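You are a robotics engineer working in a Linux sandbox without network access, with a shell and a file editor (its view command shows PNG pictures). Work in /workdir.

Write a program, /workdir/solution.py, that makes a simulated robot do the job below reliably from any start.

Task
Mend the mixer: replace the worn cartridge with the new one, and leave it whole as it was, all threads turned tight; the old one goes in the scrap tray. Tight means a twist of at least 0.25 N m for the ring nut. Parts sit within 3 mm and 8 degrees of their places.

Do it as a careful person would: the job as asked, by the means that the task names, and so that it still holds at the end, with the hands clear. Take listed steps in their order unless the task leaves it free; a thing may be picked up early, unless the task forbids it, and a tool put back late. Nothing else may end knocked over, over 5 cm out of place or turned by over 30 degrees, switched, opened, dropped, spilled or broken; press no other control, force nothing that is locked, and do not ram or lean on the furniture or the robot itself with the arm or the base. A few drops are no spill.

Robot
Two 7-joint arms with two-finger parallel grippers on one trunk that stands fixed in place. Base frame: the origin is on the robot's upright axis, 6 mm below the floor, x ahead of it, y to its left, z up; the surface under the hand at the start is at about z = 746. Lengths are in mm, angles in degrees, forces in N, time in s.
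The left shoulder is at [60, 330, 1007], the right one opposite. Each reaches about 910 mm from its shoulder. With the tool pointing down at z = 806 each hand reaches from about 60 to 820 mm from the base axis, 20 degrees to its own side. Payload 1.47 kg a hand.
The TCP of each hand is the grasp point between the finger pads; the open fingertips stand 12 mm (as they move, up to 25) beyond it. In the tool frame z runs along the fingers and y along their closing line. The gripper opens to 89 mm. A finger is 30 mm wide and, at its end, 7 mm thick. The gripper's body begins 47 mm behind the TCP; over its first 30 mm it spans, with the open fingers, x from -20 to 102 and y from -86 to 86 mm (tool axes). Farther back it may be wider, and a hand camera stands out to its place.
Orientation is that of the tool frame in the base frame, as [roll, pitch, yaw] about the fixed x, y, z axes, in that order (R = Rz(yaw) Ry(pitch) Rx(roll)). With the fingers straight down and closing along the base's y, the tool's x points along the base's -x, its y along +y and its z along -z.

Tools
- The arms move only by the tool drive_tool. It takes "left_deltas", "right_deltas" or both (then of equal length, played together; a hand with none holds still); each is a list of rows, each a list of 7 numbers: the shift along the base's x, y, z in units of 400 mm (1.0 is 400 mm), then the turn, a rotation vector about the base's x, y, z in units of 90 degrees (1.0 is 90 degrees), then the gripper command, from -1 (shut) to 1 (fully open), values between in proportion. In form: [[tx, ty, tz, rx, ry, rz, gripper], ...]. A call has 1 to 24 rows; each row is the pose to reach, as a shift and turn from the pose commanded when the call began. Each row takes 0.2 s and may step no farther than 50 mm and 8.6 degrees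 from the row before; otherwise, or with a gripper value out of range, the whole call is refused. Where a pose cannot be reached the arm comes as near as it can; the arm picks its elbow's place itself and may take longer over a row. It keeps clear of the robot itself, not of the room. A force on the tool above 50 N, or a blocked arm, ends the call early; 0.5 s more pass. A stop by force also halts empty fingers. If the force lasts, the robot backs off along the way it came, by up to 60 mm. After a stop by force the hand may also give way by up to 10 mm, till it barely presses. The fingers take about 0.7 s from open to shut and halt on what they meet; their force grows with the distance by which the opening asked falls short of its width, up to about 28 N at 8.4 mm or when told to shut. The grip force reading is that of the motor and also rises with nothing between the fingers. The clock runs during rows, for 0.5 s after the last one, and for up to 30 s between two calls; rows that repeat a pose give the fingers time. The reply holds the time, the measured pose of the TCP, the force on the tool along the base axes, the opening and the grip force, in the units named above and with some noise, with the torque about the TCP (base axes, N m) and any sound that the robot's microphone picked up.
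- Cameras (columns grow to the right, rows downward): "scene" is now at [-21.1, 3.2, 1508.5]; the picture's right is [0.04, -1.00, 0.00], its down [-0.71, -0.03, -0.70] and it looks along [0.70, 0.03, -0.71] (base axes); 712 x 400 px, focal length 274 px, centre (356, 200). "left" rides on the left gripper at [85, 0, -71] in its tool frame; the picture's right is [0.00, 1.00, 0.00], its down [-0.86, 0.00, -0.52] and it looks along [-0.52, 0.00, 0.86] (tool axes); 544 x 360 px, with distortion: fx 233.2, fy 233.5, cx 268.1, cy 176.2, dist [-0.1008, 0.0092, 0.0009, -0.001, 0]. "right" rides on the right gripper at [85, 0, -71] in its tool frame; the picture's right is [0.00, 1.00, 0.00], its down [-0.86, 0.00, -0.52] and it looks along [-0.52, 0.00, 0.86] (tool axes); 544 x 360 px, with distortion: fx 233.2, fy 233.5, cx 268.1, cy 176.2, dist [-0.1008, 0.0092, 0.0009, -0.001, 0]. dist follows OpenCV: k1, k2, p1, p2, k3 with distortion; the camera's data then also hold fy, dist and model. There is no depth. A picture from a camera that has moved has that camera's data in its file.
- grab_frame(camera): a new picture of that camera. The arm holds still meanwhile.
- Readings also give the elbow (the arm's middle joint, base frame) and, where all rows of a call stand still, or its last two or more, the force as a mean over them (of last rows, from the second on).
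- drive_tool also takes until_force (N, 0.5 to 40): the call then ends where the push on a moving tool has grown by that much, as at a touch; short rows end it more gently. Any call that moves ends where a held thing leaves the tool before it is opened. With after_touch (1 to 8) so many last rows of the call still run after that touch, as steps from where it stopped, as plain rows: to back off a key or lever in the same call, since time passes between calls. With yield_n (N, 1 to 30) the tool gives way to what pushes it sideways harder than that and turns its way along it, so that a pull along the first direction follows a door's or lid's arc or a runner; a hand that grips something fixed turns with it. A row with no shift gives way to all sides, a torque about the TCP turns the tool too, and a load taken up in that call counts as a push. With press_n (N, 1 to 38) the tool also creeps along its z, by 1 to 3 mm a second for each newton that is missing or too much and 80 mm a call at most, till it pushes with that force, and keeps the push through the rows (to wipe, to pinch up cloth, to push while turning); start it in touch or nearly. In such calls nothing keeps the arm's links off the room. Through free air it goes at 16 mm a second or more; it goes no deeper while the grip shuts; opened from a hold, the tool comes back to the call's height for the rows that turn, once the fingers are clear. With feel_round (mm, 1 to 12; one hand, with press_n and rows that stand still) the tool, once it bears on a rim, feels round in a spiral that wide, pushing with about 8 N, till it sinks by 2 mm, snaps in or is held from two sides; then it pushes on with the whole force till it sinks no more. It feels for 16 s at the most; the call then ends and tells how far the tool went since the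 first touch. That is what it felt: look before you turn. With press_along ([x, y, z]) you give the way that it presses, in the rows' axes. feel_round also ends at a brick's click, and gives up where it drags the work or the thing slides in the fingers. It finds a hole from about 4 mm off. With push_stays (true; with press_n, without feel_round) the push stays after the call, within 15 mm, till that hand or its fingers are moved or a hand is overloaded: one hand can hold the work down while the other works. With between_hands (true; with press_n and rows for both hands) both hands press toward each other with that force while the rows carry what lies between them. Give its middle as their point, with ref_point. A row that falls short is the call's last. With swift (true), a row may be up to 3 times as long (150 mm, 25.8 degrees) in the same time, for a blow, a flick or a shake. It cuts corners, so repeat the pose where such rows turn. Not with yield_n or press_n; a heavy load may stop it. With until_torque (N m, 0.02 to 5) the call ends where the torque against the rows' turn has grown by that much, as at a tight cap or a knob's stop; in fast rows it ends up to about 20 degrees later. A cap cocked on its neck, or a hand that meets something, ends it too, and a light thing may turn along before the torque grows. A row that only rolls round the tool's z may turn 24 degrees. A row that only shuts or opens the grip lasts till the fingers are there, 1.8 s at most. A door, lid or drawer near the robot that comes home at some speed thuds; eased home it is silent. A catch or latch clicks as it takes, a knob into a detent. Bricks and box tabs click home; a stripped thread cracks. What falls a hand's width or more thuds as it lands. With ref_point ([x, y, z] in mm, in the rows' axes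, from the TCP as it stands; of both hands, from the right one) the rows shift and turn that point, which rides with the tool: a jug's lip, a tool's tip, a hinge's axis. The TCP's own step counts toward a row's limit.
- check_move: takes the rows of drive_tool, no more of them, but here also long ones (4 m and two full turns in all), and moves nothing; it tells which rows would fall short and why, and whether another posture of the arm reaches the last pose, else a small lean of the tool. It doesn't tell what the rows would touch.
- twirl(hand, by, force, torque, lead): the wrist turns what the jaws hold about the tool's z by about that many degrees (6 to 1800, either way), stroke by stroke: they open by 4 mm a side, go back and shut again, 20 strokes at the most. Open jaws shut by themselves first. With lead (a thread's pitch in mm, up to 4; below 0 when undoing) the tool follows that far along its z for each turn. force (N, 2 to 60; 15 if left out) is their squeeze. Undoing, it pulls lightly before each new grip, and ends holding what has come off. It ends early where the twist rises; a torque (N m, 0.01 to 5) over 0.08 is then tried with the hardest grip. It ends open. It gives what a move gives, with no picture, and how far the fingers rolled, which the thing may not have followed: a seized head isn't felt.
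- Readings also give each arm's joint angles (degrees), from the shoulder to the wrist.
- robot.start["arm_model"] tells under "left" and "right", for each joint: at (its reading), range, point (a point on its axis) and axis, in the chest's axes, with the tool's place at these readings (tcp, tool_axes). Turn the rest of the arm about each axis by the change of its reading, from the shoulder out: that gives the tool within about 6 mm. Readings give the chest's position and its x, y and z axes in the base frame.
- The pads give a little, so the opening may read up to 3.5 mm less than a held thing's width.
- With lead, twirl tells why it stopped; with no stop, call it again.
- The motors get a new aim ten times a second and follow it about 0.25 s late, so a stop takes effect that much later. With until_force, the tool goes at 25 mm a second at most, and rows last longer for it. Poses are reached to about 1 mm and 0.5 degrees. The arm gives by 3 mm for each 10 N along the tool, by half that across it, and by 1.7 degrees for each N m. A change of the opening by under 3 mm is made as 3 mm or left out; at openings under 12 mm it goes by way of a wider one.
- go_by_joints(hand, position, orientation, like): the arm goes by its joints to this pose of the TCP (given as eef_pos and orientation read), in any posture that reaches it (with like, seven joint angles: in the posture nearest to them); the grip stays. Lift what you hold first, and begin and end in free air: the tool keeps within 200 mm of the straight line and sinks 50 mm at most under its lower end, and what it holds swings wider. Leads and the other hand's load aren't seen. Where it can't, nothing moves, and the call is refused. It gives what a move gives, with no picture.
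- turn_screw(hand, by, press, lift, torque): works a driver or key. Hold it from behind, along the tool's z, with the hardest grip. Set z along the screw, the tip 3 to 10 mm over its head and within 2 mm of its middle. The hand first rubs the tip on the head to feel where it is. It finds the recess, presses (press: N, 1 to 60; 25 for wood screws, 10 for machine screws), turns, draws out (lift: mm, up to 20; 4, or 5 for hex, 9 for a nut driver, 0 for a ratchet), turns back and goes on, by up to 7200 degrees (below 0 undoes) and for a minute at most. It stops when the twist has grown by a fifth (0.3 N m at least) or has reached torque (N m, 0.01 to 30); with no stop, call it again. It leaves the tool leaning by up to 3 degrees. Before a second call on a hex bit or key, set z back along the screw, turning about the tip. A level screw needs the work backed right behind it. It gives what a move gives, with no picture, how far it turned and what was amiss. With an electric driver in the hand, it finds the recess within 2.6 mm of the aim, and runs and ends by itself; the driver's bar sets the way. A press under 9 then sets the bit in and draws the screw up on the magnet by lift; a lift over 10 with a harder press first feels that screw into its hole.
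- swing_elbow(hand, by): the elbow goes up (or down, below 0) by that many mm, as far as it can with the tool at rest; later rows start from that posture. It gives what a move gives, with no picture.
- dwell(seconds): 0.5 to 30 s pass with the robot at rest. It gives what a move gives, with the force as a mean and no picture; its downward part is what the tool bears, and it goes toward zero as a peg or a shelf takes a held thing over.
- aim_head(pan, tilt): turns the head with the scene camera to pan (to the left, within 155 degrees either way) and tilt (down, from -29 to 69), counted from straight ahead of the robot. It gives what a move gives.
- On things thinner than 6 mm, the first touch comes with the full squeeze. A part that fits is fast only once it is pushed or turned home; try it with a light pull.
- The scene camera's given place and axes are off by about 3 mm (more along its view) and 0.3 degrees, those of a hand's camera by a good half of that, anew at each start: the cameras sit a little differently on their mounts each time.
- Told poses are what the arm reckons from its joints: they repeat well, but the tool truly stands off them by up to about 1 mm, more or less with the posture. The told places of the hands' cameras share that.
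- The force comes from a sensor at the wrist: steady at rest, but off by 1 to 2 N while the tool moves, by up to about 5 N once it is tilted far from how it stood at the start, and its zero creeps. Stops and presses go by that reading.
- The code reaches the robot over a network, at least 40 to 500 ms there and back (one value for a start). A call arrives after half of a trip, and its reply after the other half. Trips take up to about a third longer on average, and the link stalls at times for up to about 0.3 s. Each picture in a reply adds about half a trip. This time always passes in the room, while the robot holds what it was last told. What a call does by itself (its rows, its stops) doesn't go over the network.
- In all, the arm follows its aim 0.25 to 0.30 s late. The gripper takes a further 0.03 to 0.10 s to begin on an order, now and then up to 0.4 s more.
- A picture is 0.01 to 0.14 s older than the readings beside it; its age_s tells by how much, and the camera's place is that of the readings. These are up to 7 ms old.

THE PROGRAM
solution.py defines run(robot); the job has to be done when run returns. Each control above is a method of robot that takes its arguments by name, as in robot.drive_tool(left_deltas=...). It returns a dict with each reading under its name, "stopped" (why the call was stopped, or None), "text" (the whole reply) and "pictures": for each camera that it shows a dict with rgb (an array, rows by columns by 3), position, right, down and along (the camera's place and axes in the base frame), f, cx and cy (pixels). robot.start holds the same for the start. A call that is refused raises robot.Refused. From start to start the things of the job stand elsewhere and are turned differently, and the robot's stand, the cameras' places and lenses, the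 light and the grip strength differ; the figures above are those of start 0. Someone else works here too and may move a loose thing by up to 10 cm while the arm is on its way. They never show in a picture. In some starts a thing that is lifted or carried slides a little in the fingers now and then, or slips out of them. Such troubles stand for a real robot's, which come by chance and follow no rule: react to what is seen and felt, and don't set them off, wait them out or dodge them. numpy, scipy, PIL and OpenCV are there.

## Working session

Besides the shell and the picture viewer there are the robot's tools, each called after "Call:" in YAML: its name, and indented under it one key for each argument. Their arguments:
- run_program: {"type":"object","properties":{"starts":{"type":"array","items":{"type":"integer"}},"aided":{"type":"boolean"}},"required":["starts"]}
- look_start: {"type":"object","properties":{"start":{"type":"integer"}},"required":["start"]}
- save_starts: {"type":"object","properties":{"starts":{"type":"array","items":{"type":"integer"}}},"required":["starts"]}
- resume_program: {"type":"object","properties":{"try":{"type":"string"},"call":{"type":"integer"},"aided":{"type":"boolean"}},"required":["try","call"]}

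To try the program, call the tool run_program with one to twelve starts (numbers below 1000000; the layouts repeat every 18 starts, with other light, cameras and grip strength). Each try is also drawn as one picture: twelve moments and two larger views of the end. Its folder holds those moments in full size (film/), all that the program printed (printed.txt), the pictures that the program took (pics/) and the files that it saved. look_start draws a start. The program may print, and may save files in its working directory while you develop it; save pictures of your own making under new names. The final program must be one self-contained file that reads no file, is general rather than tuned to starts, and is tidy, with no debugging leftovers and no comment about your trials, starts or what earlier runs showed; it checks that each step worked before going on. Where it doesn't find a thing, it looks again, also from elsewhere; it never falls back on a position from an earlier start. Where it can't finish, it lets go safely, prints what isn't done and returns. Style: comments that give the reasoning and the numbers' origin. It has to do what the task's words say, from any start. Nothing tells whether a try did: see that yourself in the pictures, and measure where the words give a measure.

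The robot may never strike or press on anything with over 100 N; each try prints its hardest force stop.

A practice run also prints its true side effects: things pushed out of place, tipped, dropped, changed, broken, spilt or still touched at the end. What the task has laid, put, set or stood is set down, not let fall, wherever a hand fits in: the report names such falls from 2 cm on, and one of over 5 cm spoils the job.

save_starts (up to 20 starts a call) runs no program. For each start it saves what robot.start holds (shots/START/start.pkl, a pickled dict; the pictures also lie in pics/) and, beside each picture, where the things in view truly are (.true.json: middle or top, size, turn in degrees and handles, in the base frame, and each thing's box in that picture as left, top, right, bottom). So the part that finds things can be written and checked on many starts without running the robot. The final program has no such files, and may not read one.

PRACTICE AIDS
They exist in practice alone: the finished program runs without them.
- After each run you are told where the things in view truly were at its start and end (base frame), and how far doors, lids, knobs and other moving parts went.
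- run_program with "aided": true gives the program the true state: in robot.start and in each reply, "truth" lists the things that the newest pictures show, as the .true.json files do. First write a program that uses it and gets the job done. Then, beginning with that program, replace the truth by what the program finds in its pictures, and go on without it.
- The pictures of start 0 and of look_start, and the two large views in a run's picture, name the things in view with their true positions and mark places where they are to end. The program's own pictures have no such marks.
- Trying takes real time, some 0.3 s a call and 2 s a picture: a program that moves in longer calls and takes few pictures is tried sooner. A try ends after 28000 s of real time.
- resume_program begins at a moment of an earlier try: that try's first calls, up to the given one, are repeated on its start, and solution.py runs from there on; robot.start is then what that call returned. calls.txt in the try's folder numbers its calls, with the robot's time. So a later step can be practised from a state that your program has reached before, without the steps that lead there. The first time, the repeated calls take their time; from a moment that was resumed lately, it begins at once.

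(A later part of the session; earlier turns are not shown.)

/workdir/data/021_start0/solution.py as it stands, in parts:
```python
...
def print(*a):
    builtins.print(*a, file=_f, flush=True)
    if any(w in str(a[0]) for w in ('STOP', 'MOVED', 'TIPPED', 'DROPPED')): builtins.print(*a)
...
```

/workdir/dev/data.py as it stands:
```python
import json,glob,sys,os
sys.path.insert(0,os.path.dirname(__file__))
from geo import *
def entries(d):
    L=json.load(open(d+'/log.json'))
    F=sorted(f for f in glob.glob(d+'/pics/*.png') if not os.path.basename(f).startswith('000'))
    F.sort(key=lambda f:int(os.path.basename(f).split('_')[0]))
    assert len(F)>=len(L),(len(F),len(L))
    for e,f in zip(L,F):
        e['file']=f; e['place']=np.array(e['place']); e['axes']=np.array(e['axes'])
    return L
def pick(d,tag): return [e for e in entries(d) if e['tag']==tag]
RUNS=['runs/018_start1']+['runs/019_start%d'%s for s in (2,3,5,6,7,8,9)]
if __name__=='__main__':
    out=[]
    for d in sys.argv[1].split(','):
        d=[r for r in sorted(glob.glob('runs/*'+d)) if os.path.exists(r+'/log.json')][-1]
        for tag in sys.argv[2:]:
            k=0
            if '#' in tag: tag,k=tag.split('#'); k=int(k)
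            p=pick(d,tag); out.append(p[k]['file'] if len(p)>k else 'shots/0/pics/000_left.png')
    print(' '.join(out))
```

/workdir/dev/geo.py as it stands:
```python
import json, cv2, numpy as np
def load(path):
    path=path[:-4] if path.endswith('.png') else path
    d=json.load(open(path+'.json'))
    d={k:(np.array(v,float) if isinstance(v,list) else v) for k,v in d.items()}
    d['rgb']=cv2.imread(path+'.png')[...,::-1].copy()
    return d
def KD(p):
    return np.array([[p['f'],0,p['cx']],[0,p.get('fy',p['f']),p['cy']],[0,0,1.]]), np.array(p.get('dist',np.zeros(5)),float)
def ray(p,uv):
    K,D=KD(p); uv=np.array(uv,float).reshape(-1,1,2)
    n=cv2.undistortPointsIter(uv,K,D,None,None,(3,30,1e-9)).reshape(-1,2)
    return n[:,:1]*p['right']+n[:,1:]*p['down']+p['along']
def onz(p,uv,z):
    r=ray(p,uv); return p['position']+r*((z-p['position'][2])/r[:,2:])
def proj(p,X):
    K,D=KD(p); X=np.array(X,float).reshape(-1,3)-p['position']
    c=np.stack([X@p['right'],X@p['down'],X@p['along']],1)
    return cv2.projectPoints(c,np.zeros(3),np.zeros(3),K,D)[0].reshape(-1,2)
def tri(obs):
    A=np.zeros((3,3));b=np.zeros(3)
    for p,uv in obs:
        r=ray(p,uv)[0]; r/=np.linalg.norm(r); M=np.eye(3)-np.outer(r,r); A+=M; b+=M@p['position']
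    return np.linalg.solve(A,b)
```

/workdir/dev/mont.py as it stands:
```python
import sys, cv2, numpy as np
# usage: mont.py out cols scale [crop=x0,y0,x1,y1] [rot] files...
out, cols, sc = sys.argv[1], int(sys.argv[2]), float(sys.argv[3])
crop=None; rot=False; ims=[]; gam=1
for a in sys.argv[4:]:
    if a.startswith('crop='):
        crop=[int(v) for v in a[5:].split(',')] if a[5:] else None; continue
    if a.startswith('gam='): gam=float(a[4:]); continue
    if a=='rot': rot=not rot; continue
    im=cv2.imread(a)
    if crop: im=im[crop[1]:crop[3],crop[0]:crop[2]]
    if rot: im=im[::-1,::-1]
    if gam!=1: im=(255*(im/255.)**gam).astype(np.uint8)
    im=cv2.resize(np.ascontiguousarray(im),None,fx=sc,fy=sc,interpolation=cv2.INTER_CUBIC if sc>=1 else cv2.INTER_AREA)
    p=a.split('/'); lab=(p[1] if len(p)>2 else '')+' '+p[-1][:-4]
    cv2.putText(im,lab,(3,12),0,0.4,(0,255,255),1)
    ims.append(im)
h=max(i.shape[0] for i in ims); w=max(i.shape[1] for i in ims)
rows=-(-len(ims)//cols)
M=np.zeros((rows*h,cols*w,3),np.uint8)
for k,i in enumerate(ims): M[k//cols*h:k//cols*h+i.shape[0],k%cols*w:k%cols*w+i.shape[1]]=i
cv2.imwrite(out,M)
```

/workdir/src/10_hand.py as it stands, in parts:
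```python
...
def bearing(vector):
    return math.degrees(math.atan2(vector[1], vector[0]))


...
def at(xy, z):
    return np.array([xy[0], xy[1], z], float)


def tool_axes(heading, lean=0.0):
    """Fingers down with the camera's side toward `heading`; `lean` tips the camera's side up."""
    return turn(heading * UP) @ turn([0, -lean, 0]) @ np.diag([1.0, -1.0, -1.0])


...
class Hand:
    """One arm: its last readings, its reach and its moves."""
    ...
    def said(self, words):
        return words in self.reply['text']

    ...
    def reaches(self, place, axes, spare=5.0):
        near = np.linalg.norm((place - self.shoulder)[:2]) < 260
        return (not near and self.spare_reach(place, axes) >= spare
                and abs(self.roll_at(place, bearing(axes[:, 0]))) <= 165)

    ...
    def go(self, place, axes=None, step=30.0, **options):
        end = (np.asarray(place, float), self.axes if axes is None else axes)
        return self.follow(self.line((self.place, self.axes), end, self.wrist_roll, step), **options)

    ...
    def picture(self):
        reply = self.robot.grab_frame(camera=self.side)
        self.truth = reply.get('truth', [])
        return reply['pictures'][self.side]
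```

View /workdir/pics/m.png

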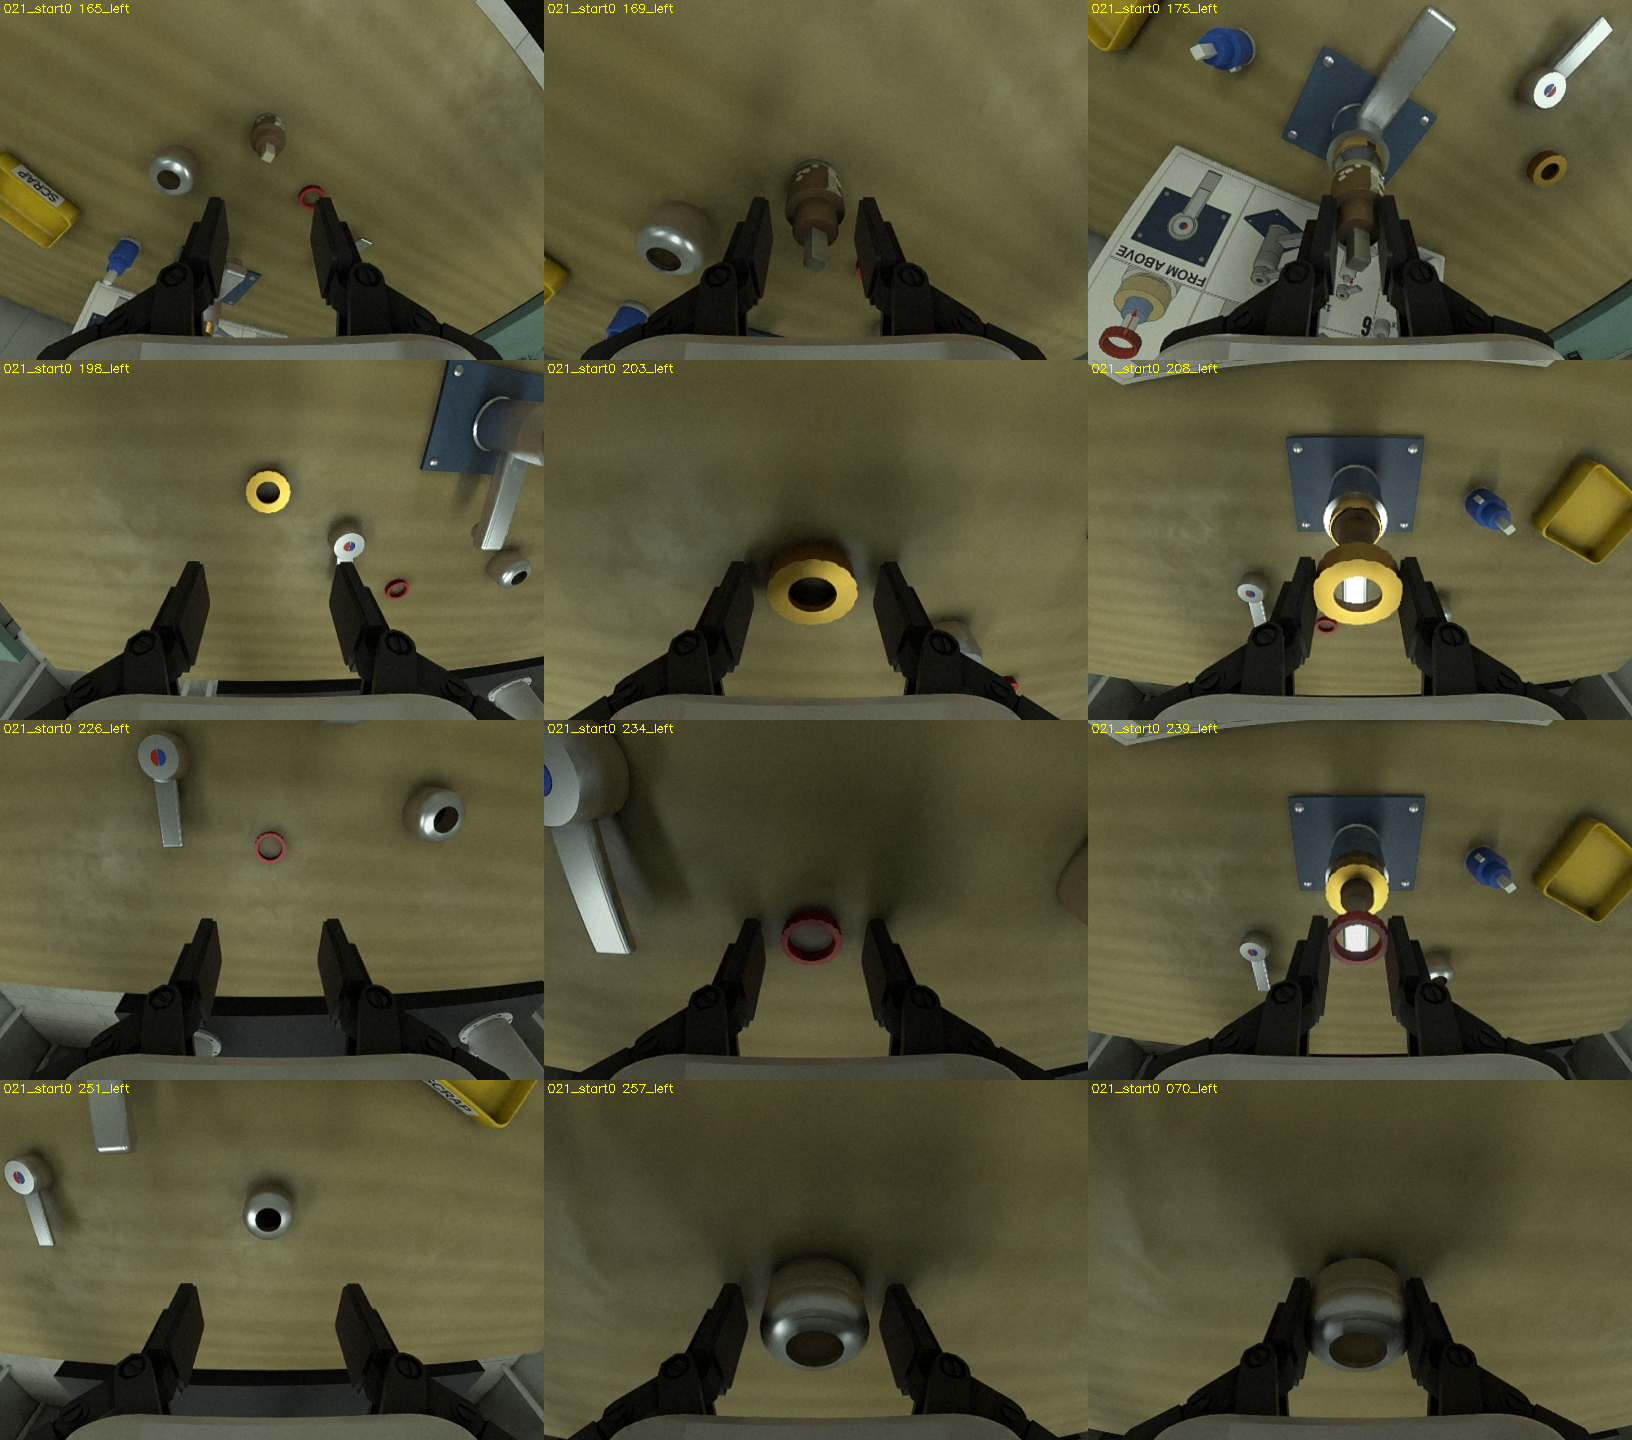

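View /workdir/pics/m2.png

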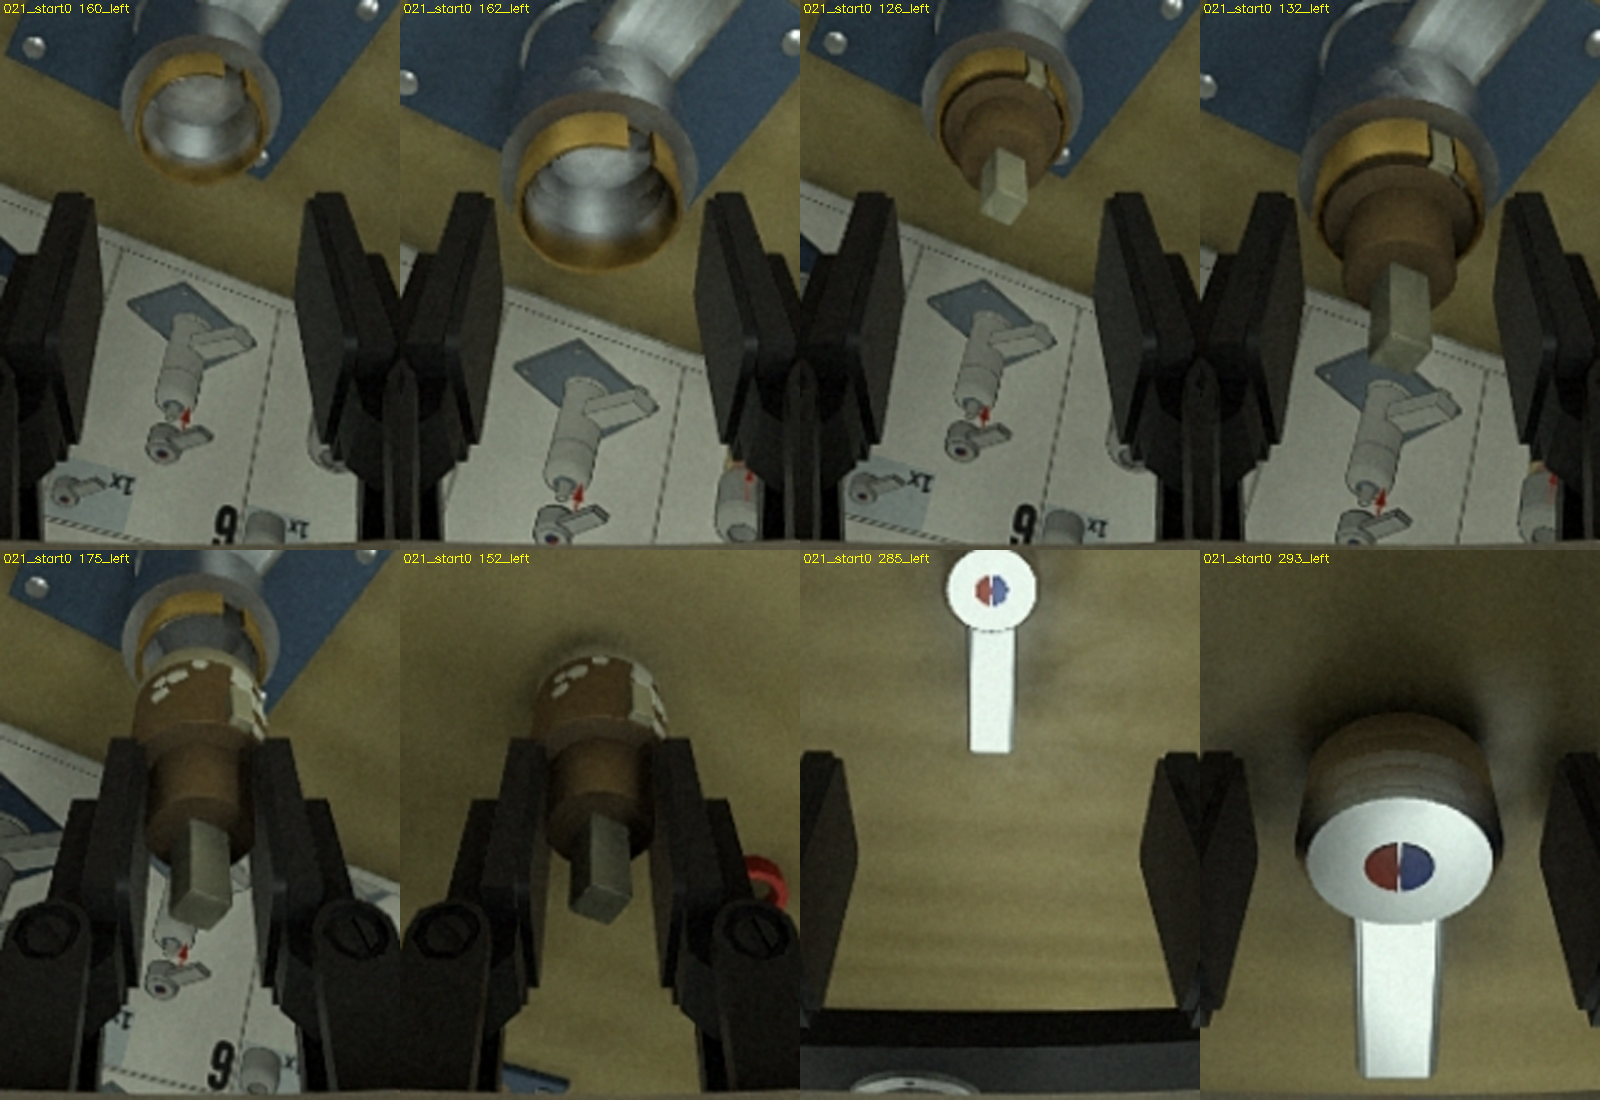

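```bash
cd /workdir
cat > dev/collect.py <<'EOF'
import json
LOG = []
def run(robot):
    try:
        job(robot)
    finally:
        json.dump(LOG, open('log.json', 'w'))

def job(robot):
    L, R = Hand(robot, 'left'), Hand(robot, 'right')
    known = {}
    def shot(h, tag):
        p = h.picture()
        for t in h.truth: known[t['name']] = t
        LOG.append(dict(tag=tag, side=h.side, place=list(h.place), axes=h.axes.tolist(), width=h.width, truth=h.truth, pos=list(p['position'])))
    for h, sg in ((R, -1), (L, 1)):
        for x, y in ((480, 330), (700, 300), (620, 60)):
            h.go([x, sg * y, 1060], tool_axes(0, 31), step=45); shot(h, 'survey')
            if h.said('reach'): print(h.reply['text'])
        if h is R: h.go([350, -400, 1050], tool_axes(0), step=45)
    d = known['dome cover']; M = at(d['centre'], 0); spout = d['yaw'] - 90
    T = known['new cartridge']['foot_top_z'][0]
    s = (known['tap lever']['foot_top_z'][1] - T) / 142.8
    H = spout + 180
    zt = T + 143 * s
    c = at(known['new cartridge']['centre'], T + 30)
    b = bearing(c - L.shoulder)
    for lean in (20, 30, 40, 50):
        A = tool_axes(b, lean)
        P = c - A[:, 2] * 150 / math.cos(math.radians(lean))
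        if L.reaches(P, A, 20): break
    L.go(P, A); shot(L, 'new')
    for hd in (-120, 0, 120):
        L.go(at(M, zt + 25), tool_axes(H + hd)); shot(L, 'calib')
    print({k: (v.get('centre', v.get('top')), v['size'], v['yaw']) for k, v in known.items() if k in ('scrap tray', 'tap lever', 'new cartridge')})
EOF
cat src/10_hand.py dev/collect.py > solution.py
```

```text
(no output)
```

Call:
run_program:
  starts: [108,109,110,111,112,113,114,115,116]
  aided: true

```text
start 108: the program ran to its end; ended at 37 s after 21 calls; force stops 0; side effects: none; picture: runs/022_start108/film.png
truly, at the start (base frame, mm): new cartridge middle [689.0, -25.0, 781.0], turned 138.0 degrees; dome cover middle [703.0, 111.0, 842.0], turned -91.0 degrees; tap lever middle [673.0, 112.0, 874.0], turned -91.0 degrees; scrap top [674.0, -177.0, 749.0], turned -114.0 degrees; scrap tray middle [674.0, -177.0, 759.0], turned -114.0 degrees
truly, at the end (base frame, mm): new cartridge middle [689.0, -25.0, 781.0], turned 138.0 degrees; dome cover middle [703.0, 111.0, 842.0], turned -91.0 degrees; tap lever middle [673.0, 112.0, 874.0], turned -91.0 degrees; scrap top [674.0, -177.0, 749.0], turned -114.0 degrees; leaflet middle [911.0, 134.0, 871.0], turned -89.0 degrees; scrap tray middle [674.0, -177.0, 759.0], turned -114.0 degrees
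{'new cartridge': ([689.0, -25.0, 781.0], [33.0, 36.0, 70.0], 138.0), 'tap lever': ([673.0, 112.0, 874.0], [40.0, 98.0, 28.0], -91.0), 'scrap tray': ([674.0, -177.0, 759.0], [128.0, 96.0, 27.0], -114.0)}

start 109: the program ran to its end; ended at 39 s after 21 calls; force stops 0; side effects: none; picture: runs/022_start109/film.png
truly, at the start (base frame, mm): new cartridge middle [722.0, -26.0, 779.0], turned 88.0 degrees; dome cover middle [680.0, 137.0, 844.0], turned -88.0 degrees; tap lever middle [649.0, 136.0, 878.0], turned -88.0 degrees; scrap top [611.0, -83.0, 746.0], turned -5.0 degrees; scrap tray middle [611.0, -83.0, 756.0], turned -5.0 degrees
truly, at the end (base frame, mm): new cartridge middle [722.0, -26.0, 779.0], turned 88.0 degrees; dome cover middle [680.0, 137.0, 844.0], turned -88.0 degrees; tap lever middle [649.0, 136.0, 878.0], turned -88.0 degrees; scrap top [611.0, -83.0, 746.0], turned -5.0 degrees; leaflet middle [902.0, 136.0, 878.0], turned -97.0 degrees; scrap tray middle [611.0, -83.0, 756.0], turned -5.0 degrees
{'new cartridge': ([722.0, -26.0, 779.0], [35.0, 38.0, 74.0], 88.0), 'tap lever': ([649.0, 136.0, 878.0], [42.0, 104.0, 30.0], -88.0), 'scrap tray': ([611.0, -83.0, 756.0], [122.0, 94.0, 27.0], -5.0)}

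start 110: the program ran to its end; ended at 39 s after 21 calls; force stops 0; side effects: none; picture: runs/022_start110/film.png
truly, at the start (base frame, mm): new cartridge middle [693.0, 118.0, 770.0], turned -87.0 degrees; dome cover middle [690.0, 209.0, 830.0], turned -92.0 degrees; tap lever middle [661.0, 210.0, 862.0], turned -92.0 degrees; scrap top [568.0, 49.0, 740.0], turned -85.0 degrees; scrap tray middle [568.0, 49.0, 749.0], turned -85.0 degrees
truly, at the end (base frame, mm): new cartridge middle [693.0, 118.0, 770.0], turned -87.0 degrees; dome cover middle [690.0, 209.0, 830.0], turned -92.0 degrees; tap lever middle [661.0, 210.0, 862.0], turned -92.0 degrees; scrap top [568.0, 49.0, 740.0], turned -85.0 degrees; leaflet middle [909.0, 147.0, 865.0], turned -98.0 degrees; scrap tray middle [568.0, 49.0, 749.0], turned -85.0 degrees
{'new cartridge': ([693.0, 118.0, 770.0], [33.0, 35.0, 68.0], -87.0), 'tap lever': ([661.0, 210.0, 862.0], [39.0, 96.0, 28.0], -92.0), 'scrap tray': ([568.0, 49.0, 749.0], [127.0, 92.0, 27.0], -85.0)}

start 111: the program ran to its end; ended at 46 s after 21 calls; force stops 0; side effects: none; picture: runs/022_start111/film.png
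truly, at the start (base frame, mm): new cartridge middle [642.0, -207.0, 768.0], turned -112.0 degrees; dome cover middle [710.0, 128.0, 831.0], turned -88.0 degrees; tap lever middle [680.0, 127.0, 864.0], turned -88.0 degrees; scrap top [806.0, -190.0, 736.0], turned -76.0 degrees
truly, at the end (base frame, mm): new cartridge middle [642.0, -207.0, 768.0], turned -112.0 degrees; dome cover middle [710.0, 128.0, 831.0], turned -88.0 degrees; tap lever middle [680.0, 127.0, 864.0], turned -88.0 degrees; scrap top [806.0, -190.0, 736.0], turned -76.0 degrees; leaflet middle [913.0, 167.0, 870.0], turned -94.0 degrees; scrap tray middle [806.0, -190.0, 746.0], turned -76.0 degrees
{'new cartridge': ([642.0, -207.0, 768.0], [34.0, 37.0, 72.0], -112.0), 'tap lever': ([680.0, 127.0, 864.0], [41.0, 101.0, 29.0], -88.0), 'scrap tray': ([806.0, -190.0, 746.0], [128.0, 97.0, 28.0], -76.0)}

start 112: the program ran to its end; ended at 41 s after 21 calls; force stops 0; side effects: none; picture: runs/022_start112/film.png
truly, at the start (base frame, mm): new cartridge middle [657.0, -19.0, 770.0], turned -110.0 degrees; dome cover middle [717.0, 88.0, 832.0], turned -92.0 degrees; tap lever middle [688.0, 90.0, 864.0], turned -92.0 degrees; scrap top [584.0, -162.0, 739.0], turned 55.0 degrees; scrap tray middle [584.0, -162.0, 748.0], turned 55.0 degrees
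truly, at the end (base frame, mm): new cartridge middle [657.0, -19.0, 770.0], turned -110.0 degrees; dome cover middle [717.0, 88.0, 832.0], turned -92.0 degrees; tap lever middle [688.0, 90.0, 864.0], turned -92.0 degrees; scrap top [584.0, -162.0, 739.0], turned 55.0 degrees; leaflet middle [926.0, -55.0, 877.0], turned -87.0 degrees; scrap tray middle [584.0, -162.0, 748.0], turned 55.0 degrees
{'new cartridge': ([657.0, -19.0, 770.0], [33.0, 36.0, 70.0], -110.0), 'tap lever': ([688.0, 90.0, 864.0], [40.0, 98.0, 28.0], -92.0), 'scrap tray': ([584.0, -162.0, 748.0], [126.0, 96.0, 26.0], 55.0)}

start 113: the program ran to its end; ended at 47 s after 21 calls; force stops 0; side effects: none; picture: runs/022_start113/film.png
truly, at the start (base frame, mm): new cartridge middle [551.0, -18.0, 771.0], turned 152.0 degrees; dome cover middle [676.0, 149.0, 834.0], turned -89.0 degrees; tap lever middle [646.0, 148.0, 867.0], turned -89.0 degrees; scrap top [689.0, -28.0, 739.0], turned 24.0 degrees
truly, at the end (base frame, mm): new cartridge middle [551.0, -18.0, 771.0], turned 152.0 degrees; dome cover middle [676.0, 149.0, 834.0], turned -89.0 degrees; tap lever middle [646.0, 148.0, 867.0], turned -89.0 degrees; scrap top [689.0, -28.0, 739.0], turned 24.0 degrees; scrap tray middle [689.0, -28.0, 748.0], turned 24.0 degrees; leaflet middle [915.0, 219.0, 866.0], turned -81.0 degrees
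{'new cartridge': ([551.0, -18.0, 771.0], [34.0, 37.0, 72.0], 152.0), 'tap lever': ([646.0, 148.0, 867.0], [41.0, 101.0, 29.0], -89.0), 'scrap tray': ([689.0, -28.0, 748.0], [120.0, 100.0, 26.0], 24.0)}

start 114: the program ran to its end; ended at 44 s after 21 calls; force stops 0; side effects: none; picture: runs/022_start114/film.png
truly, at the start (base frame, mm): new cartridge middle [765.0, 81.0, 765.0], turned 43.0 degrees; dome cover middle [690.0, 224.0, 828.0], turned -91.0 degrees; tap lever middle [661.0, 225.0, 860.0], turned -91.0 degrees; scrap top [531.0, 154.0, 734.0], turned 50.0 degrees; scrap tray middle [531.0, 154.0, 743.0], turned 50.0 degrees
truly, at the end (base frame, mm): new cartridge middle [765.0, 81.0, 765.0], turned 43.0 degrees; dome cover middle [690.0, 224.0, 828.0], turned -91.0 degrees; tap lever middle [661.0, 225.0, 860.0], turned -91.0 degrees; scrap top [531.0, 154.0, 734.0], turned 50.0 degrees; leaflet middle [909.0, 222.0, 871.0], turned -91.0 degrees; scrap tray middle [531.0, 154.0, 743.0], turned 50.0 degrees
{'new cartridge': ([765.0, 81.0, 765.0], [34.0, 36.0, 70.0], 43.0), 'tap lever': ([661.0, 225.0, 860.0], [40.0, 99.0, 29.0], -91.0), 'scrap tray': ([531.0, 154.0, 743.0], [121.0, 96.0, 26.0], 50.0)}

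start 115: the program ran to its end; ended at 38 s after 21 calls; force stops 0; side effects: none; picture: runs/022_start115/film.png
truly, at the start (base frame, mm): new cartridge middle [541.0, 259.0, 769.0], turned 147.0 degrees; dome cover middle [669.0, 238.0, 831.0], turned -87.0 degrees; tap lever middle [639.0, 237.0, 864.0], turned -87.0 degrees; scrap top [510.0, 54.0, 737.0], turned -13.0 degrees; scrap tray middle [510.0, 54.0, 747.0], turned -13.0 degrees
truly, at the end (base frame, mm): new cartridge middle [541.0, 259.0, 769.0], turned 147.0 degrees; dome cover middle [669.0, 238.0, 831.0], turned -87.0 degrees; tap lever middle [639.0, 237.0, 864.0], turned -87.0 degrees; scrap top [510.0, 54.0, 737.0], turned -13.0 degrees; leaflet middle [898.0, 288.0, 873.0], turned -87.0 degrees; scrap tray middle [510.0, 54.0, 747.0], turned -13.0 degrees
{'new cartridge': ([541.0, 259.0, 769.0], [34.0, 36.0, 71.0], 147.0), 'tap lever': ([639.0, 237.0, 864.0], [41.0, 100.0, 29.0], -87.0), 'scrap tray': ([510.0, 54.0, 747.0], [127.0, 98.0, 26.0], -13.0)}

start 116: the program ran to its end; ended at 41 s after 21 calls; force stops 0; side effects: none; picture: runs/022_start116/film.png
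truly, at the start (base frame, mm): new cartridge middle [714.0, -126.0, 770.0], turned 112.0 degrees; dome cover middle [669.0, 180.0, 831.0], turned -87.0 degrees; tap lever middle [641.0, 178.0, 862.0], turned -87.0 degrees; scrap top [685.0, 32.0, 740.0], turned -103.0 degrees
truly, at the end (base frame, mm): new cartridge middle [714.0, -126.0, 770.0], turned 112.0 degrees; dome cover middle [669.0, 180.0, 831.0], turned -87.0 degrees; tap lever middle [641.0, 178.0, 862.0], turned -87.0 degrees; scrap top [685.0, 32.0, 740.0], turned -103.0 degrees; scrap tray middle [685.0, 32.0, 750.0], turned -103.0 degrees; leaflet middle [918.0, 124.0, 861.0], turned -88.0 degrees
{'new cartridge': ([714.0, -126.0, 770.0], [33.0, 35.0, 68.0], 112.0), 'tap lever': ([641.0, 178.0, 862.0], [39.0, 96.0, 28.0], -87.0), 'scrap tray': ([685.0, 32.0, 750.0], [128.0, 98.0, 27.0], -103.0)}
```

Call:
run_program:
  starts: [117,118,119,120,121,122,123,124,125]
  aided: true

```text
start 117: the program ran to its end; ended at 36 s after 21 calls; force stops 0; side effects: none; picture: runs/023_start117/film.png
truly, at the start (base frame, mm): new cartridge middle [527.0, -64.0, 775.0], turned -45.0 degrees; dome cover middle [723.0, 163.0, 840.0], turned -92.0 degrees; tap lever middle [693.0, 164.0, 873.0], turned -92.0 degrees; scrap top [692.0, -88.0, 742.0], turned -79.0 degrees
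truly, at the end (base frame, mm): new cartridge middle [527.0, -64.0, 775.0], turned -45.0 degrees; dome cover middle [723.0, 163.0, 840.0], turned -92.0 degrees; tap lever middle [693.0, 164.0, 873.0], turned -92.0 degrees; scrap top [692.0, -88.0, 742.0], turned -79.0 degrees; leaflet middle [923.0, 239.0, 870.0], turned -102.0 degrees; scrap tray middle [692.0, -88.0, 751.0], turned -79.0 degrees
{'new cartridge': ([527.0, -64.0, 775.0], [35.0, 37.0, 73.0], -45.0), 'tap lever': ([693.0, 164.0, 873.0], [42.0, 103.0, 30.0], -92.0), 'scrap tray': ([692.0, -88.0, 751.0], [126.0, 97.0, 27.0], -79.0)}

start 118: the program ran to its end; ended at 34 s after 21 calls; force stops 0; side effects: none; picture: runs/023_start118/film.png
truly, at the start (base frame, mm): new cartridge middle [722.0, 24.0, 776.0], turned -36.0 degrees; dome cover middle [719.0, 161.0, 840.0], turned -96.0 degrees; tap lever middle [689.0, 164.0, 874.0], turned -96.0 degrees; scrap top [582.0, -149.0, 743.0], turned -124.0 degrees; scrap tray middle [582.0, -149.0, 753.0], turned -124.0 degrees
truly, at the end (base frame, mm): new cartridge middle [722.0, 24.0, 776.0], turned -36.0 degrees; dome cover middle [719.0, 161.0, 840.0], turned -96.0 degrees; tap lever middle [689.0, 164.0, 874.0], turned -96.0 degrees; scrap top [582.0, -149.0, 743.0], turned -124.0 degrees; leaflet middle [891.0, 171.0, 864.0], turned -101.0 degrees; scrap tray middle [582.0, -149.0, 753.0], turned -124.0 degrees
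{'new cartridge': ([722.0, 24.0, 776.0], [35.0, 37.0, 73.0], -36.0), 'tap lever': ([689.0, 164.0, 874.0], [42.0, 102.0, 30.0], -96.0), 'scrap tray': ([582.0, -149.0, 753.0], [124.0, 94.0, 27.0], -124.0)}

start 119: the program ran to its end; ended at 42 s after 21 calls; force stops 0; side effects: none; picture: runs/023_start119/film.png
truly, at the start (base frame, mm): new cartridge middle [576.0, 206.0, 768.0], turned 123.0 degrees; dome cover middle [703.0, 304.0, 834.0], turned -84.0 degrees; tap lever middle [672.0, 301.0, 867.0], turned -84.0 degrees; scrap top [546.0, 56.0, 735.0], turned -102.0 degrees; scrap tray middle [546.0, 56.0, 745.0], turned -102.0 degrees
truly, at the end (base frame, mm): new cartridge middle [576.0, 206.0, 768.0], turned 123.0 degrees; dome cover middle [703.0, 304.0, 834.0], turned -84.0 degrees; tap lever middle [672.0, 301.0, 867.0], turned -84.0 degrees; scrap top [546.0, 56.0, 735.0], turned -102.0 degrees; leaflet middle [901.0, 236.0, 861.0], turned -90.0 degrees; scrap tray middle [546.0, 56.0, 745.0], turned -102.0 degrees
{'new cartridge': ([576.0, 206.0, 768.0], [35.0, 38.0, 74.0], 123.0), 'tap lever': ([672.0, 301.0, 867.0], [42.0, 104.0, 30.0], -84.0), 'scrap tray': ([546.0, 56.0, 745.0], [123.0, 98.0, 28.0], -102.0)}

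start 120: the program ran to its end; ended at 42 s after 21 calls; force stops 0; side effects: none; picture: runs/023_start120/film.png
truly, at the start (base frame, mm): new cartridge middle [745.0, -64.0, 779.0], turned 55.0 degrees; dome cover middle [678.0, 74.0, 844.0], turned -90.0 degrees; tap lever middle [648.0, 74.0, 877.0], turned -90.0 degrees; scrap top [665.0, -234.0, 747.0], turned -169.0 degrees; scrap tray middle [665.0, -234.0, 757.0], turned -169.0 degrees
truly, at the end (base frame, mm): new cartridge middle [745.0, -64.0, 779.0], turned 55.0 degrees; dome cover middle [678.0, 74.0, 844.0], turned -90.0 degrees; tap lever middle [648.0, 74.0, 877.0], turned -90.0 degrees; scrap top [665.0, -234.0, 747.0], turned -169.0 degrees; leaflet middle [927.0, 52.0, 882.0], turned -89.0 degrees; scrap tray middle [665.0, -234.0, 757.0], turned -169.0 degrees
{'new cartridge': ([745.0, -64.0, 779.0], [35.0, 37.0, 73.0], 55.0), 'tap lever': ([648.0, 74.0, 877.0], [42.0, 103.0, 30.0], -90.0), 'scrap tray': ([665.0, -234.0, 757.0], [120.0, 97.0, 28.0], -169.0)}

start 121: the program ran to its end; ended at 38 s after 21 calls; force stops 0; side effects: none; picture: runs/023_start121/film.png
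truly, at the start (base frame, mm): new cartridge middle [793.0, 91.0, 777.0], turned 104.0 degrees; dome cover middle [706.0, 196.0, 841.0], turned -86.0 degrees; tap lever middle [676.0, 194.0, 875.0], turned -86.0 degrees; scrap top [624.0, 29.0, 745.0], turned 108.0 degrees; scrap tray middle [624.0, 29.0, 754.0], turned 108.0 degrees
truly, at the end (base frame, mm): new cartridge middle [793.0, 91.0, 777.0], turned 104.0 degrees; dome cover middle [706.0, 196.0, 841.0], turned -86.0 degrees; tap lever middle [676.0, 194.0, 875.0], turned -86.0 degrees; scrap top [624.0, 29.0, 745.0], turned 108.0 degrees; scrap tray middle [624.0, 29.0, 754.0], turned 108.0 degrees; leaflet middle [952.0, 198.0, 876.0], turned -83.0 degrees
{'new cartridge': ([793.0, 91.0, 777.0], [35.0, 37.0, 73.0], 104.0), 'tap lever': ([676.0, 194.0, 875.0], [42.0, 102.0, 30.0], -86.0), 'scrap tray': ([624.0, 29.0, 754.0], [125.0, 97.0, 27.0], 108.0)}

start 122: the program ran to its end; ended at 43 s after 21 calls; force stops 0; side effects: none; picture: runs/023_start122/film.png
truly, at the start (base frame, mm): new cartridge middle [652.0, -27.0, 766.0], turned 163.0 degrees; dome cover middle [719.0, 103.0, 826.0], turned -83.0 degrees; tap lever middle [691.0, 100.0, 857.0], turned -83.0 degrees; scrap top [889.0, -162.0, 735.0], turned -110.0 degrees
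truly, at the end (base frame, mm): new cartridge middle [652.0, -27.0, 766.0], turned 163.0 degrees; dome cover middle [719.0, 103.0, 826.0], turned -83.0 degrees; tap lever middle [691.0, 100.0, 857.0], turned -83.0 degrees; scrap top [889.0, -162.0, 735.0], turned -110.0 degrees; leaflet middle [905.0, 185.0, 867.0], turned -96.0 degrees; scrap tray middle [889.0, -162.0, 745.0], turned -110.0 degrees
{'new cartridge': ([652.0, -27.0, 766.0], [33.0, 35.0, 68.0], 163.0), 'tap lever': ([691.0, 100.0, 857.0], [39.0, 96.0, 28.0], -83.0), 'scrap tray': ([889.0, -162.0, 745.0], [128.0, 95.0, 27.0], -110.0)}

start 123: the program ran to its end; ended at 39 s after 21 calls; force stops 0; side effects: none; picture: runs/023_start123/film.png
truly, at the start (base frame, mm): new cartridge middle [540.0, 200.0, 777.0], turned -164.0 degrees; dome cover middle [686.0, 278.0, 840.0], turned -84.0 degrees; tap lever middle [657.0, 275.0, 873.0], turned -84.0 degrees; scrap top [602.0, -56.0, 745.0], turned -59.0 degrees; scrap tray middle [602.0, -56.0, 755.0], turned -59.0 degrees
truly, at the end (base frame, mm): new cartridge middle [540.0, 200.0, 777.0], turned -164.0 degrees; dome cover middle [686.0, 278.0, 840.0], turned -84.0 degrees; tap lever middle [657.0, 275.0, 873.0], turned -84.0 degrees; scrap top [602.0, -56.0, 745.0], turned -59.0 degrees; leaflet middle [878.0, 352.0, 870.0], turned -65.0 degrees; scrap tray middle [602.0, -56.0, 755.0], turned -59.0 degrees
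{'new cartridge': ([540.0, 200.0, 777.0], [34.0, 36.0, 71.0], -164.0), 'tap lever': ([657.0, 275.0, 873.0], [41.0, 100.0, 29.0], -84.0), 'scrap tray': ([602.0, -56.0, 755.0], [124.0, 95.0, 26.0], -59.0)}

start 124: the program ran to its end; ended at 37 s after 21 calls; force stops 0; side effects: none; picture: runs/023_start124/film.png
truly, at the start (base frame, mm): new cartridge middle [719.0, 37.0, 768.0], turned -21.0 degrees; dome cover middle [699.0, 164.0, 829.0], turned -93.0 degrees; tap lever middle [671.0, 166.0, 860.0], turned -93.0 degrees; scrap top [571.0, -50.0, 738.0], turned 136.0 degrees; scrap tray middle [571.0, -50.0, 747.0], turned 136.0 degrees
truly, at the end (base frame, mm): new cartridge middle [719.0, 37.0, 768.0], turned -21.0 degrees; dome cover middle [699.0, 164.0, 829.0], turned -93.0 degrees; tap lever middle [671.0, 166.0, 860.0], turned -93.0 degrees; scrap top [571.0, -50.0, 738.0], turned 136.0 degrees; leaflet middle [948.0, 186.0, 862.0], turned -92.0 degrees; scrap tray middle [571.0, -50.0, 747.0], turned 136.0 degrees
{'new cartridge': ([719.0, 37.0, 768.0], [33.0, 35.0, 68.0], -21.0), 'tap lever': ([671.0, 166.0, 860.0], [39.0, 96.0, 28.0], -93.0), 'scrap tray': ([571.0, -50.0, 747.0], [126.0, 93.0, 26.0], 136.0)}

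start 125: the program ran to its end; ended at 44 s after 21 calls; force stops 0; side effects: none; picture: runs/023_start125/film.png
truly, at the start (base frame, mm): new cartridge middle [648.0, -88.0, 786.0], turned 77.0 degrees; dome cover middle [686.0, 119.0, 852.0], turned -88.0 degrees; tap lever middle [655.0, 118.0, 886.0], turned -88.0 degrees; scrap top [788.0, -75.0, 752.0], turned -97.0 degrees
truly, at the end (base frame, mm): new cartridge middle [648.0, -88.0, 786.0], turned 77.0 degrees; dome cover middle [686.0, 119.0, 852.0], turned -88.0 degrees; tap lever middle [655.0, 118.0, 886.0], turned -88.0 degrees; scrap top [788.0, -75.0, 752.0], turned -97.0 degrees; leaflet middle [908.0, 229.0, 879.0], turned -90.0 degrees; scrap tray middle [788.0, -75.0, 762.0], turned -97.0 degrees
{'new cartridge': ([648.0, -88.0, 786.0], [35.0, 38.0, 74.0], 77.0), 'tap lever': ([655.0, 118.0, 886.0], [43.0, 105.0, 30.0], -88.0), 'scrap tray': ([788.0, -75.0, 762.0], [128.0, 98.0, 27.0], -97.0)}
```

```bash
cd /workdir && for d in runs/022_* runs/023_*; do n=data/$(basename $d); mkdir -p $n; cp -r $d/pics $d/log.json $n/; done; du -sh data; sed -i "s#glob.glob('runs/\*'+d)#glob.glob('data/*'+d)#" dev/data.py
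python3 dev/mont.py pics/m.png 4 0.8 $(python3 dev/data.py 108,109,110,111,112,113,114,115,116,117,118,119,120,121,122,123,124,125 survey#5)
```

```text
88M	data
```

View /workdir/pics/m.png

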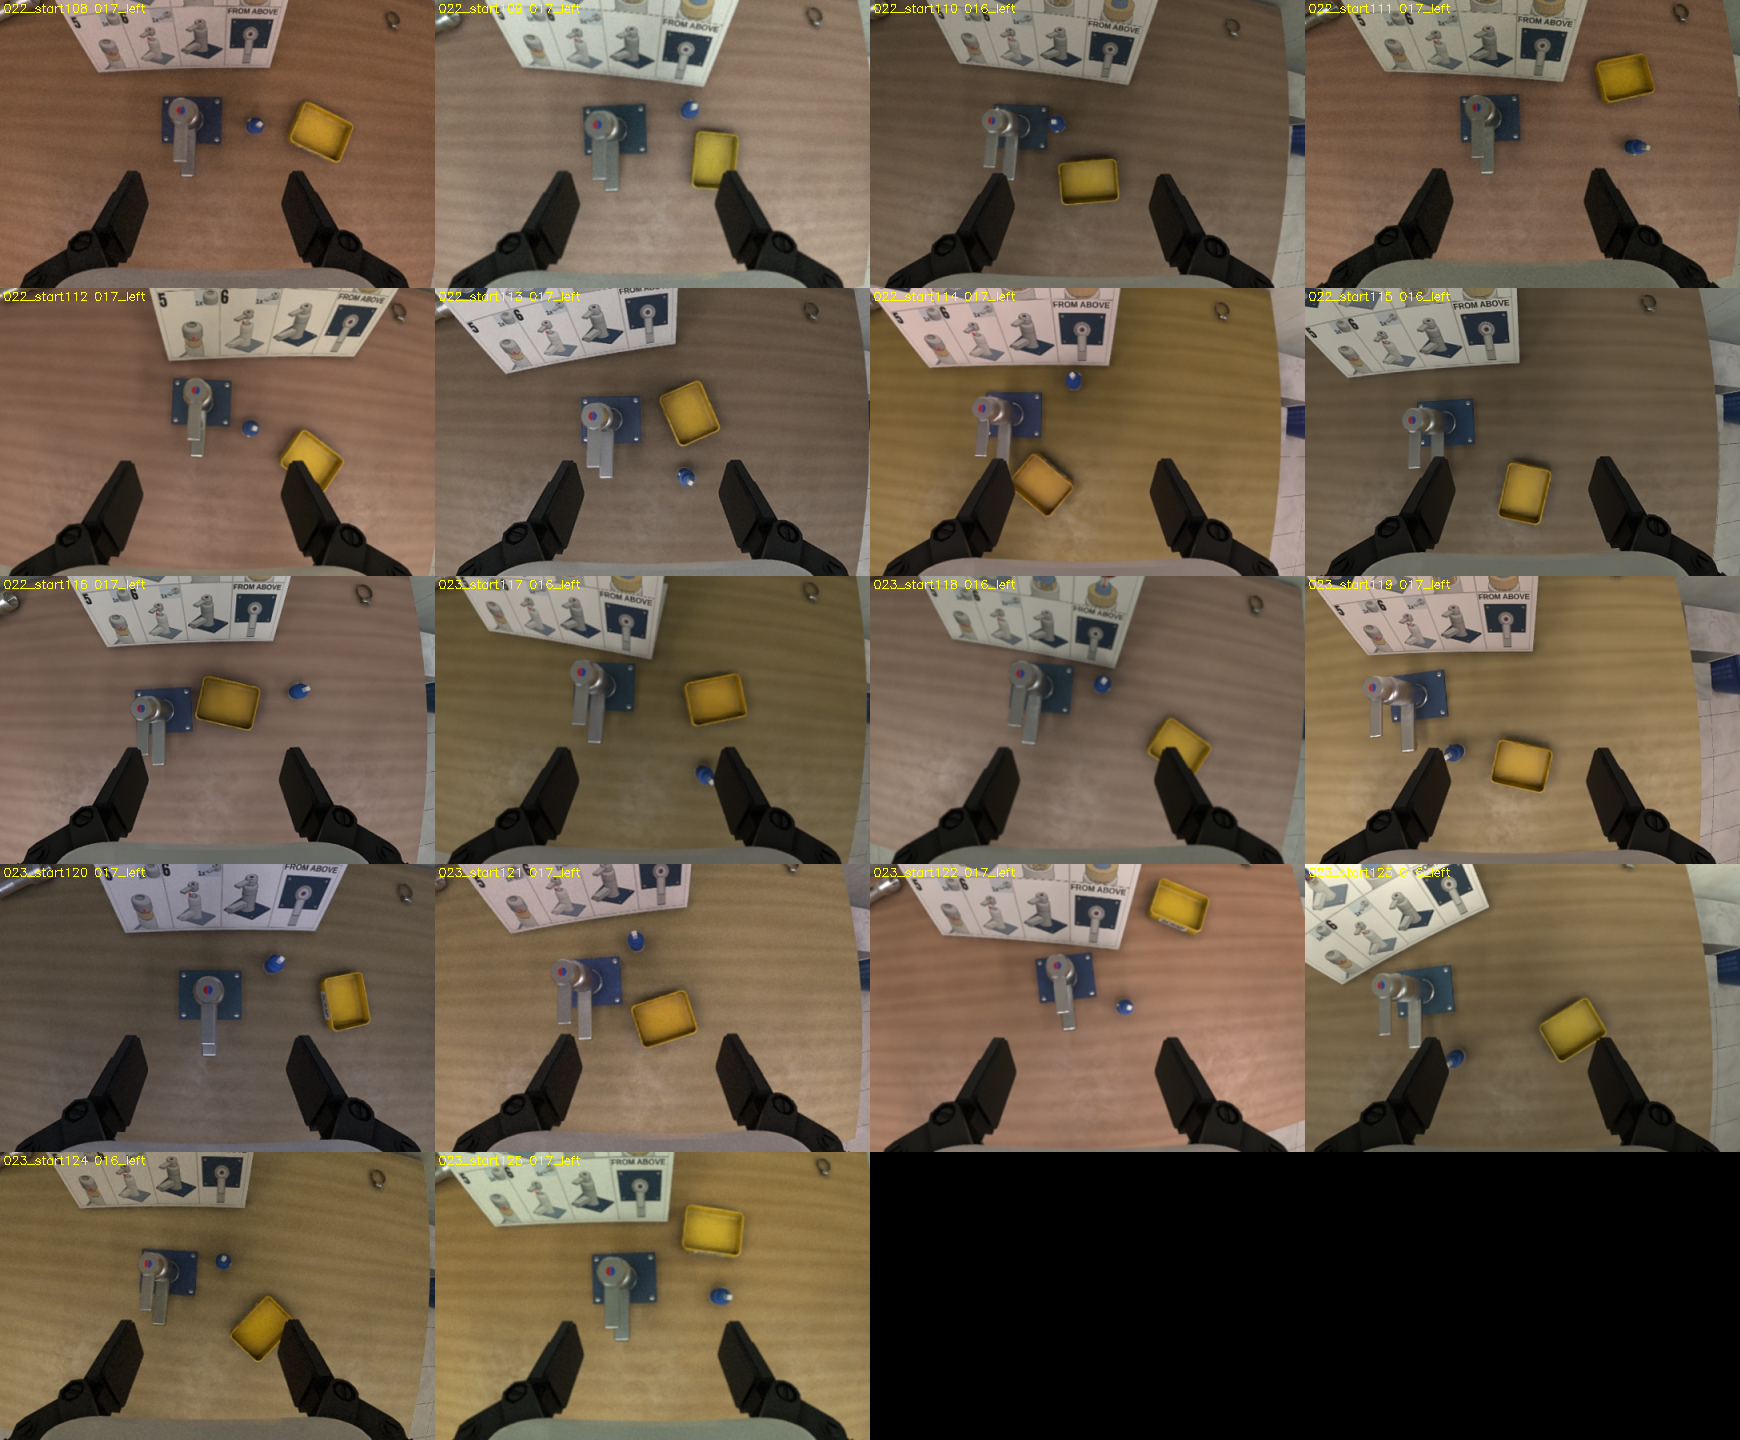

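```bash
cd /workdir && cat $(python3 dev/data.py 119 survey#3 | sed 's/png/json/'); echo; python3 dev/mont.py pics/m.png 3 4 crop=100,195,200,320 gam=0.5 $(python3 dev/data.py 119,122,120 survey#3) crop=340,195,440,320 $(python3 dev/data.py 119,122,120 survey#3)
python3 - <<'EOF'
import sys; sys.path.insert(0,'dev')
from data import *
np.set_printoptions(suppress=True,precision=4)
for d in sorted(glob.glob('data/02[23]*'))[:5]:
    for e in entries(d)[2:4]:
        p=load(e['file']); A=e['axes']
        print(d,e['side'],A.T@(p['position']-e['place']),A.T@p['along'],A.T@p['right'],e['width'],p['f'],p['cx'],p['cy'])
EOF
```

```text
{"position": [515.6, 330.4, 1165.2], "right": [0.0002, -1.0, 0.0006], "down": [-1.0, -0.0002, 0.0001], "along": [-0.0001, -0.0006, -1.0], "f": 233.2, "cx": 268.1, "cy": 176.2, "fy": 233.5, "dist": [-0.1008, 0.0092, 0.0009, -0.001, 0], "model": "radial", "age_s": 0.101}
data/022_start108 right [ 84.3657   0.9921 -68.813 ] [-0.5167 -0.0025  0.8562] [-0.0029  1.      0.0012] 88.8 233.2 268.1 176.2
data/022_start108 left [ 84.573    0.0377 -71.9858] [-0.5163 -0.0003  0.8564] [-0.0022  1.     -0.001 ] 88.8 233.2 268.1 176.2
data/022_start109 right [ 85.0421   0.9287 -68.6784] [-0.5163  0.0013  0.8564] [ 0.0001  1.     -0.0014] 88.8 233.2 268.1 176.2
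data/022_start109 left [ 84.6579  -0.2377 -71.9348] [-0.5162  0.0003  0.8565] [-0.0006  1.     -0.0007] 88.8 233.2 268.1 176.2
data/022_start110 right [ 84.864    1.2599 -68.8544] [-0.5176 -0.0009  0.8556] [0.0009 1.     0.0015] 88.8 233.2 268.1 176.2
data/022_start110 left [ 84.7666  -0.2628 -71.566 ] [-0.517 -0.001  0.856] [0.0003 1.     0.0013] 88.8 233.2 268.1 176.2
data/022_start111 right [ 84.8351   1.115  -68.9991] [-0.5164  0.0004  0.8563] [-0.0001  1.     -0.0005] 88.8 233.2 268.1 176.2
data/022_start111 left [ 84.8725  -0.0662 -71.8373] [-0.5159  0.0014  0.8567] [ 0.0015  1.     -0.0007] 88.8 233.2 268.1 176.2
data/022_start112 right [ 84.7665   1.5555 -68.7268] [-0.5176 -0.0009  0.8556] [-0.0007  1.      0.0006] 88.7 233.2 268.1 176.2
data/022_start112 left [ 84.797    0.2618 -71.3274] [-0.5177 -0.0019  0.8556] [-0.0015  1.      0.0013] 88.7 233.2 268.1 176.2
```

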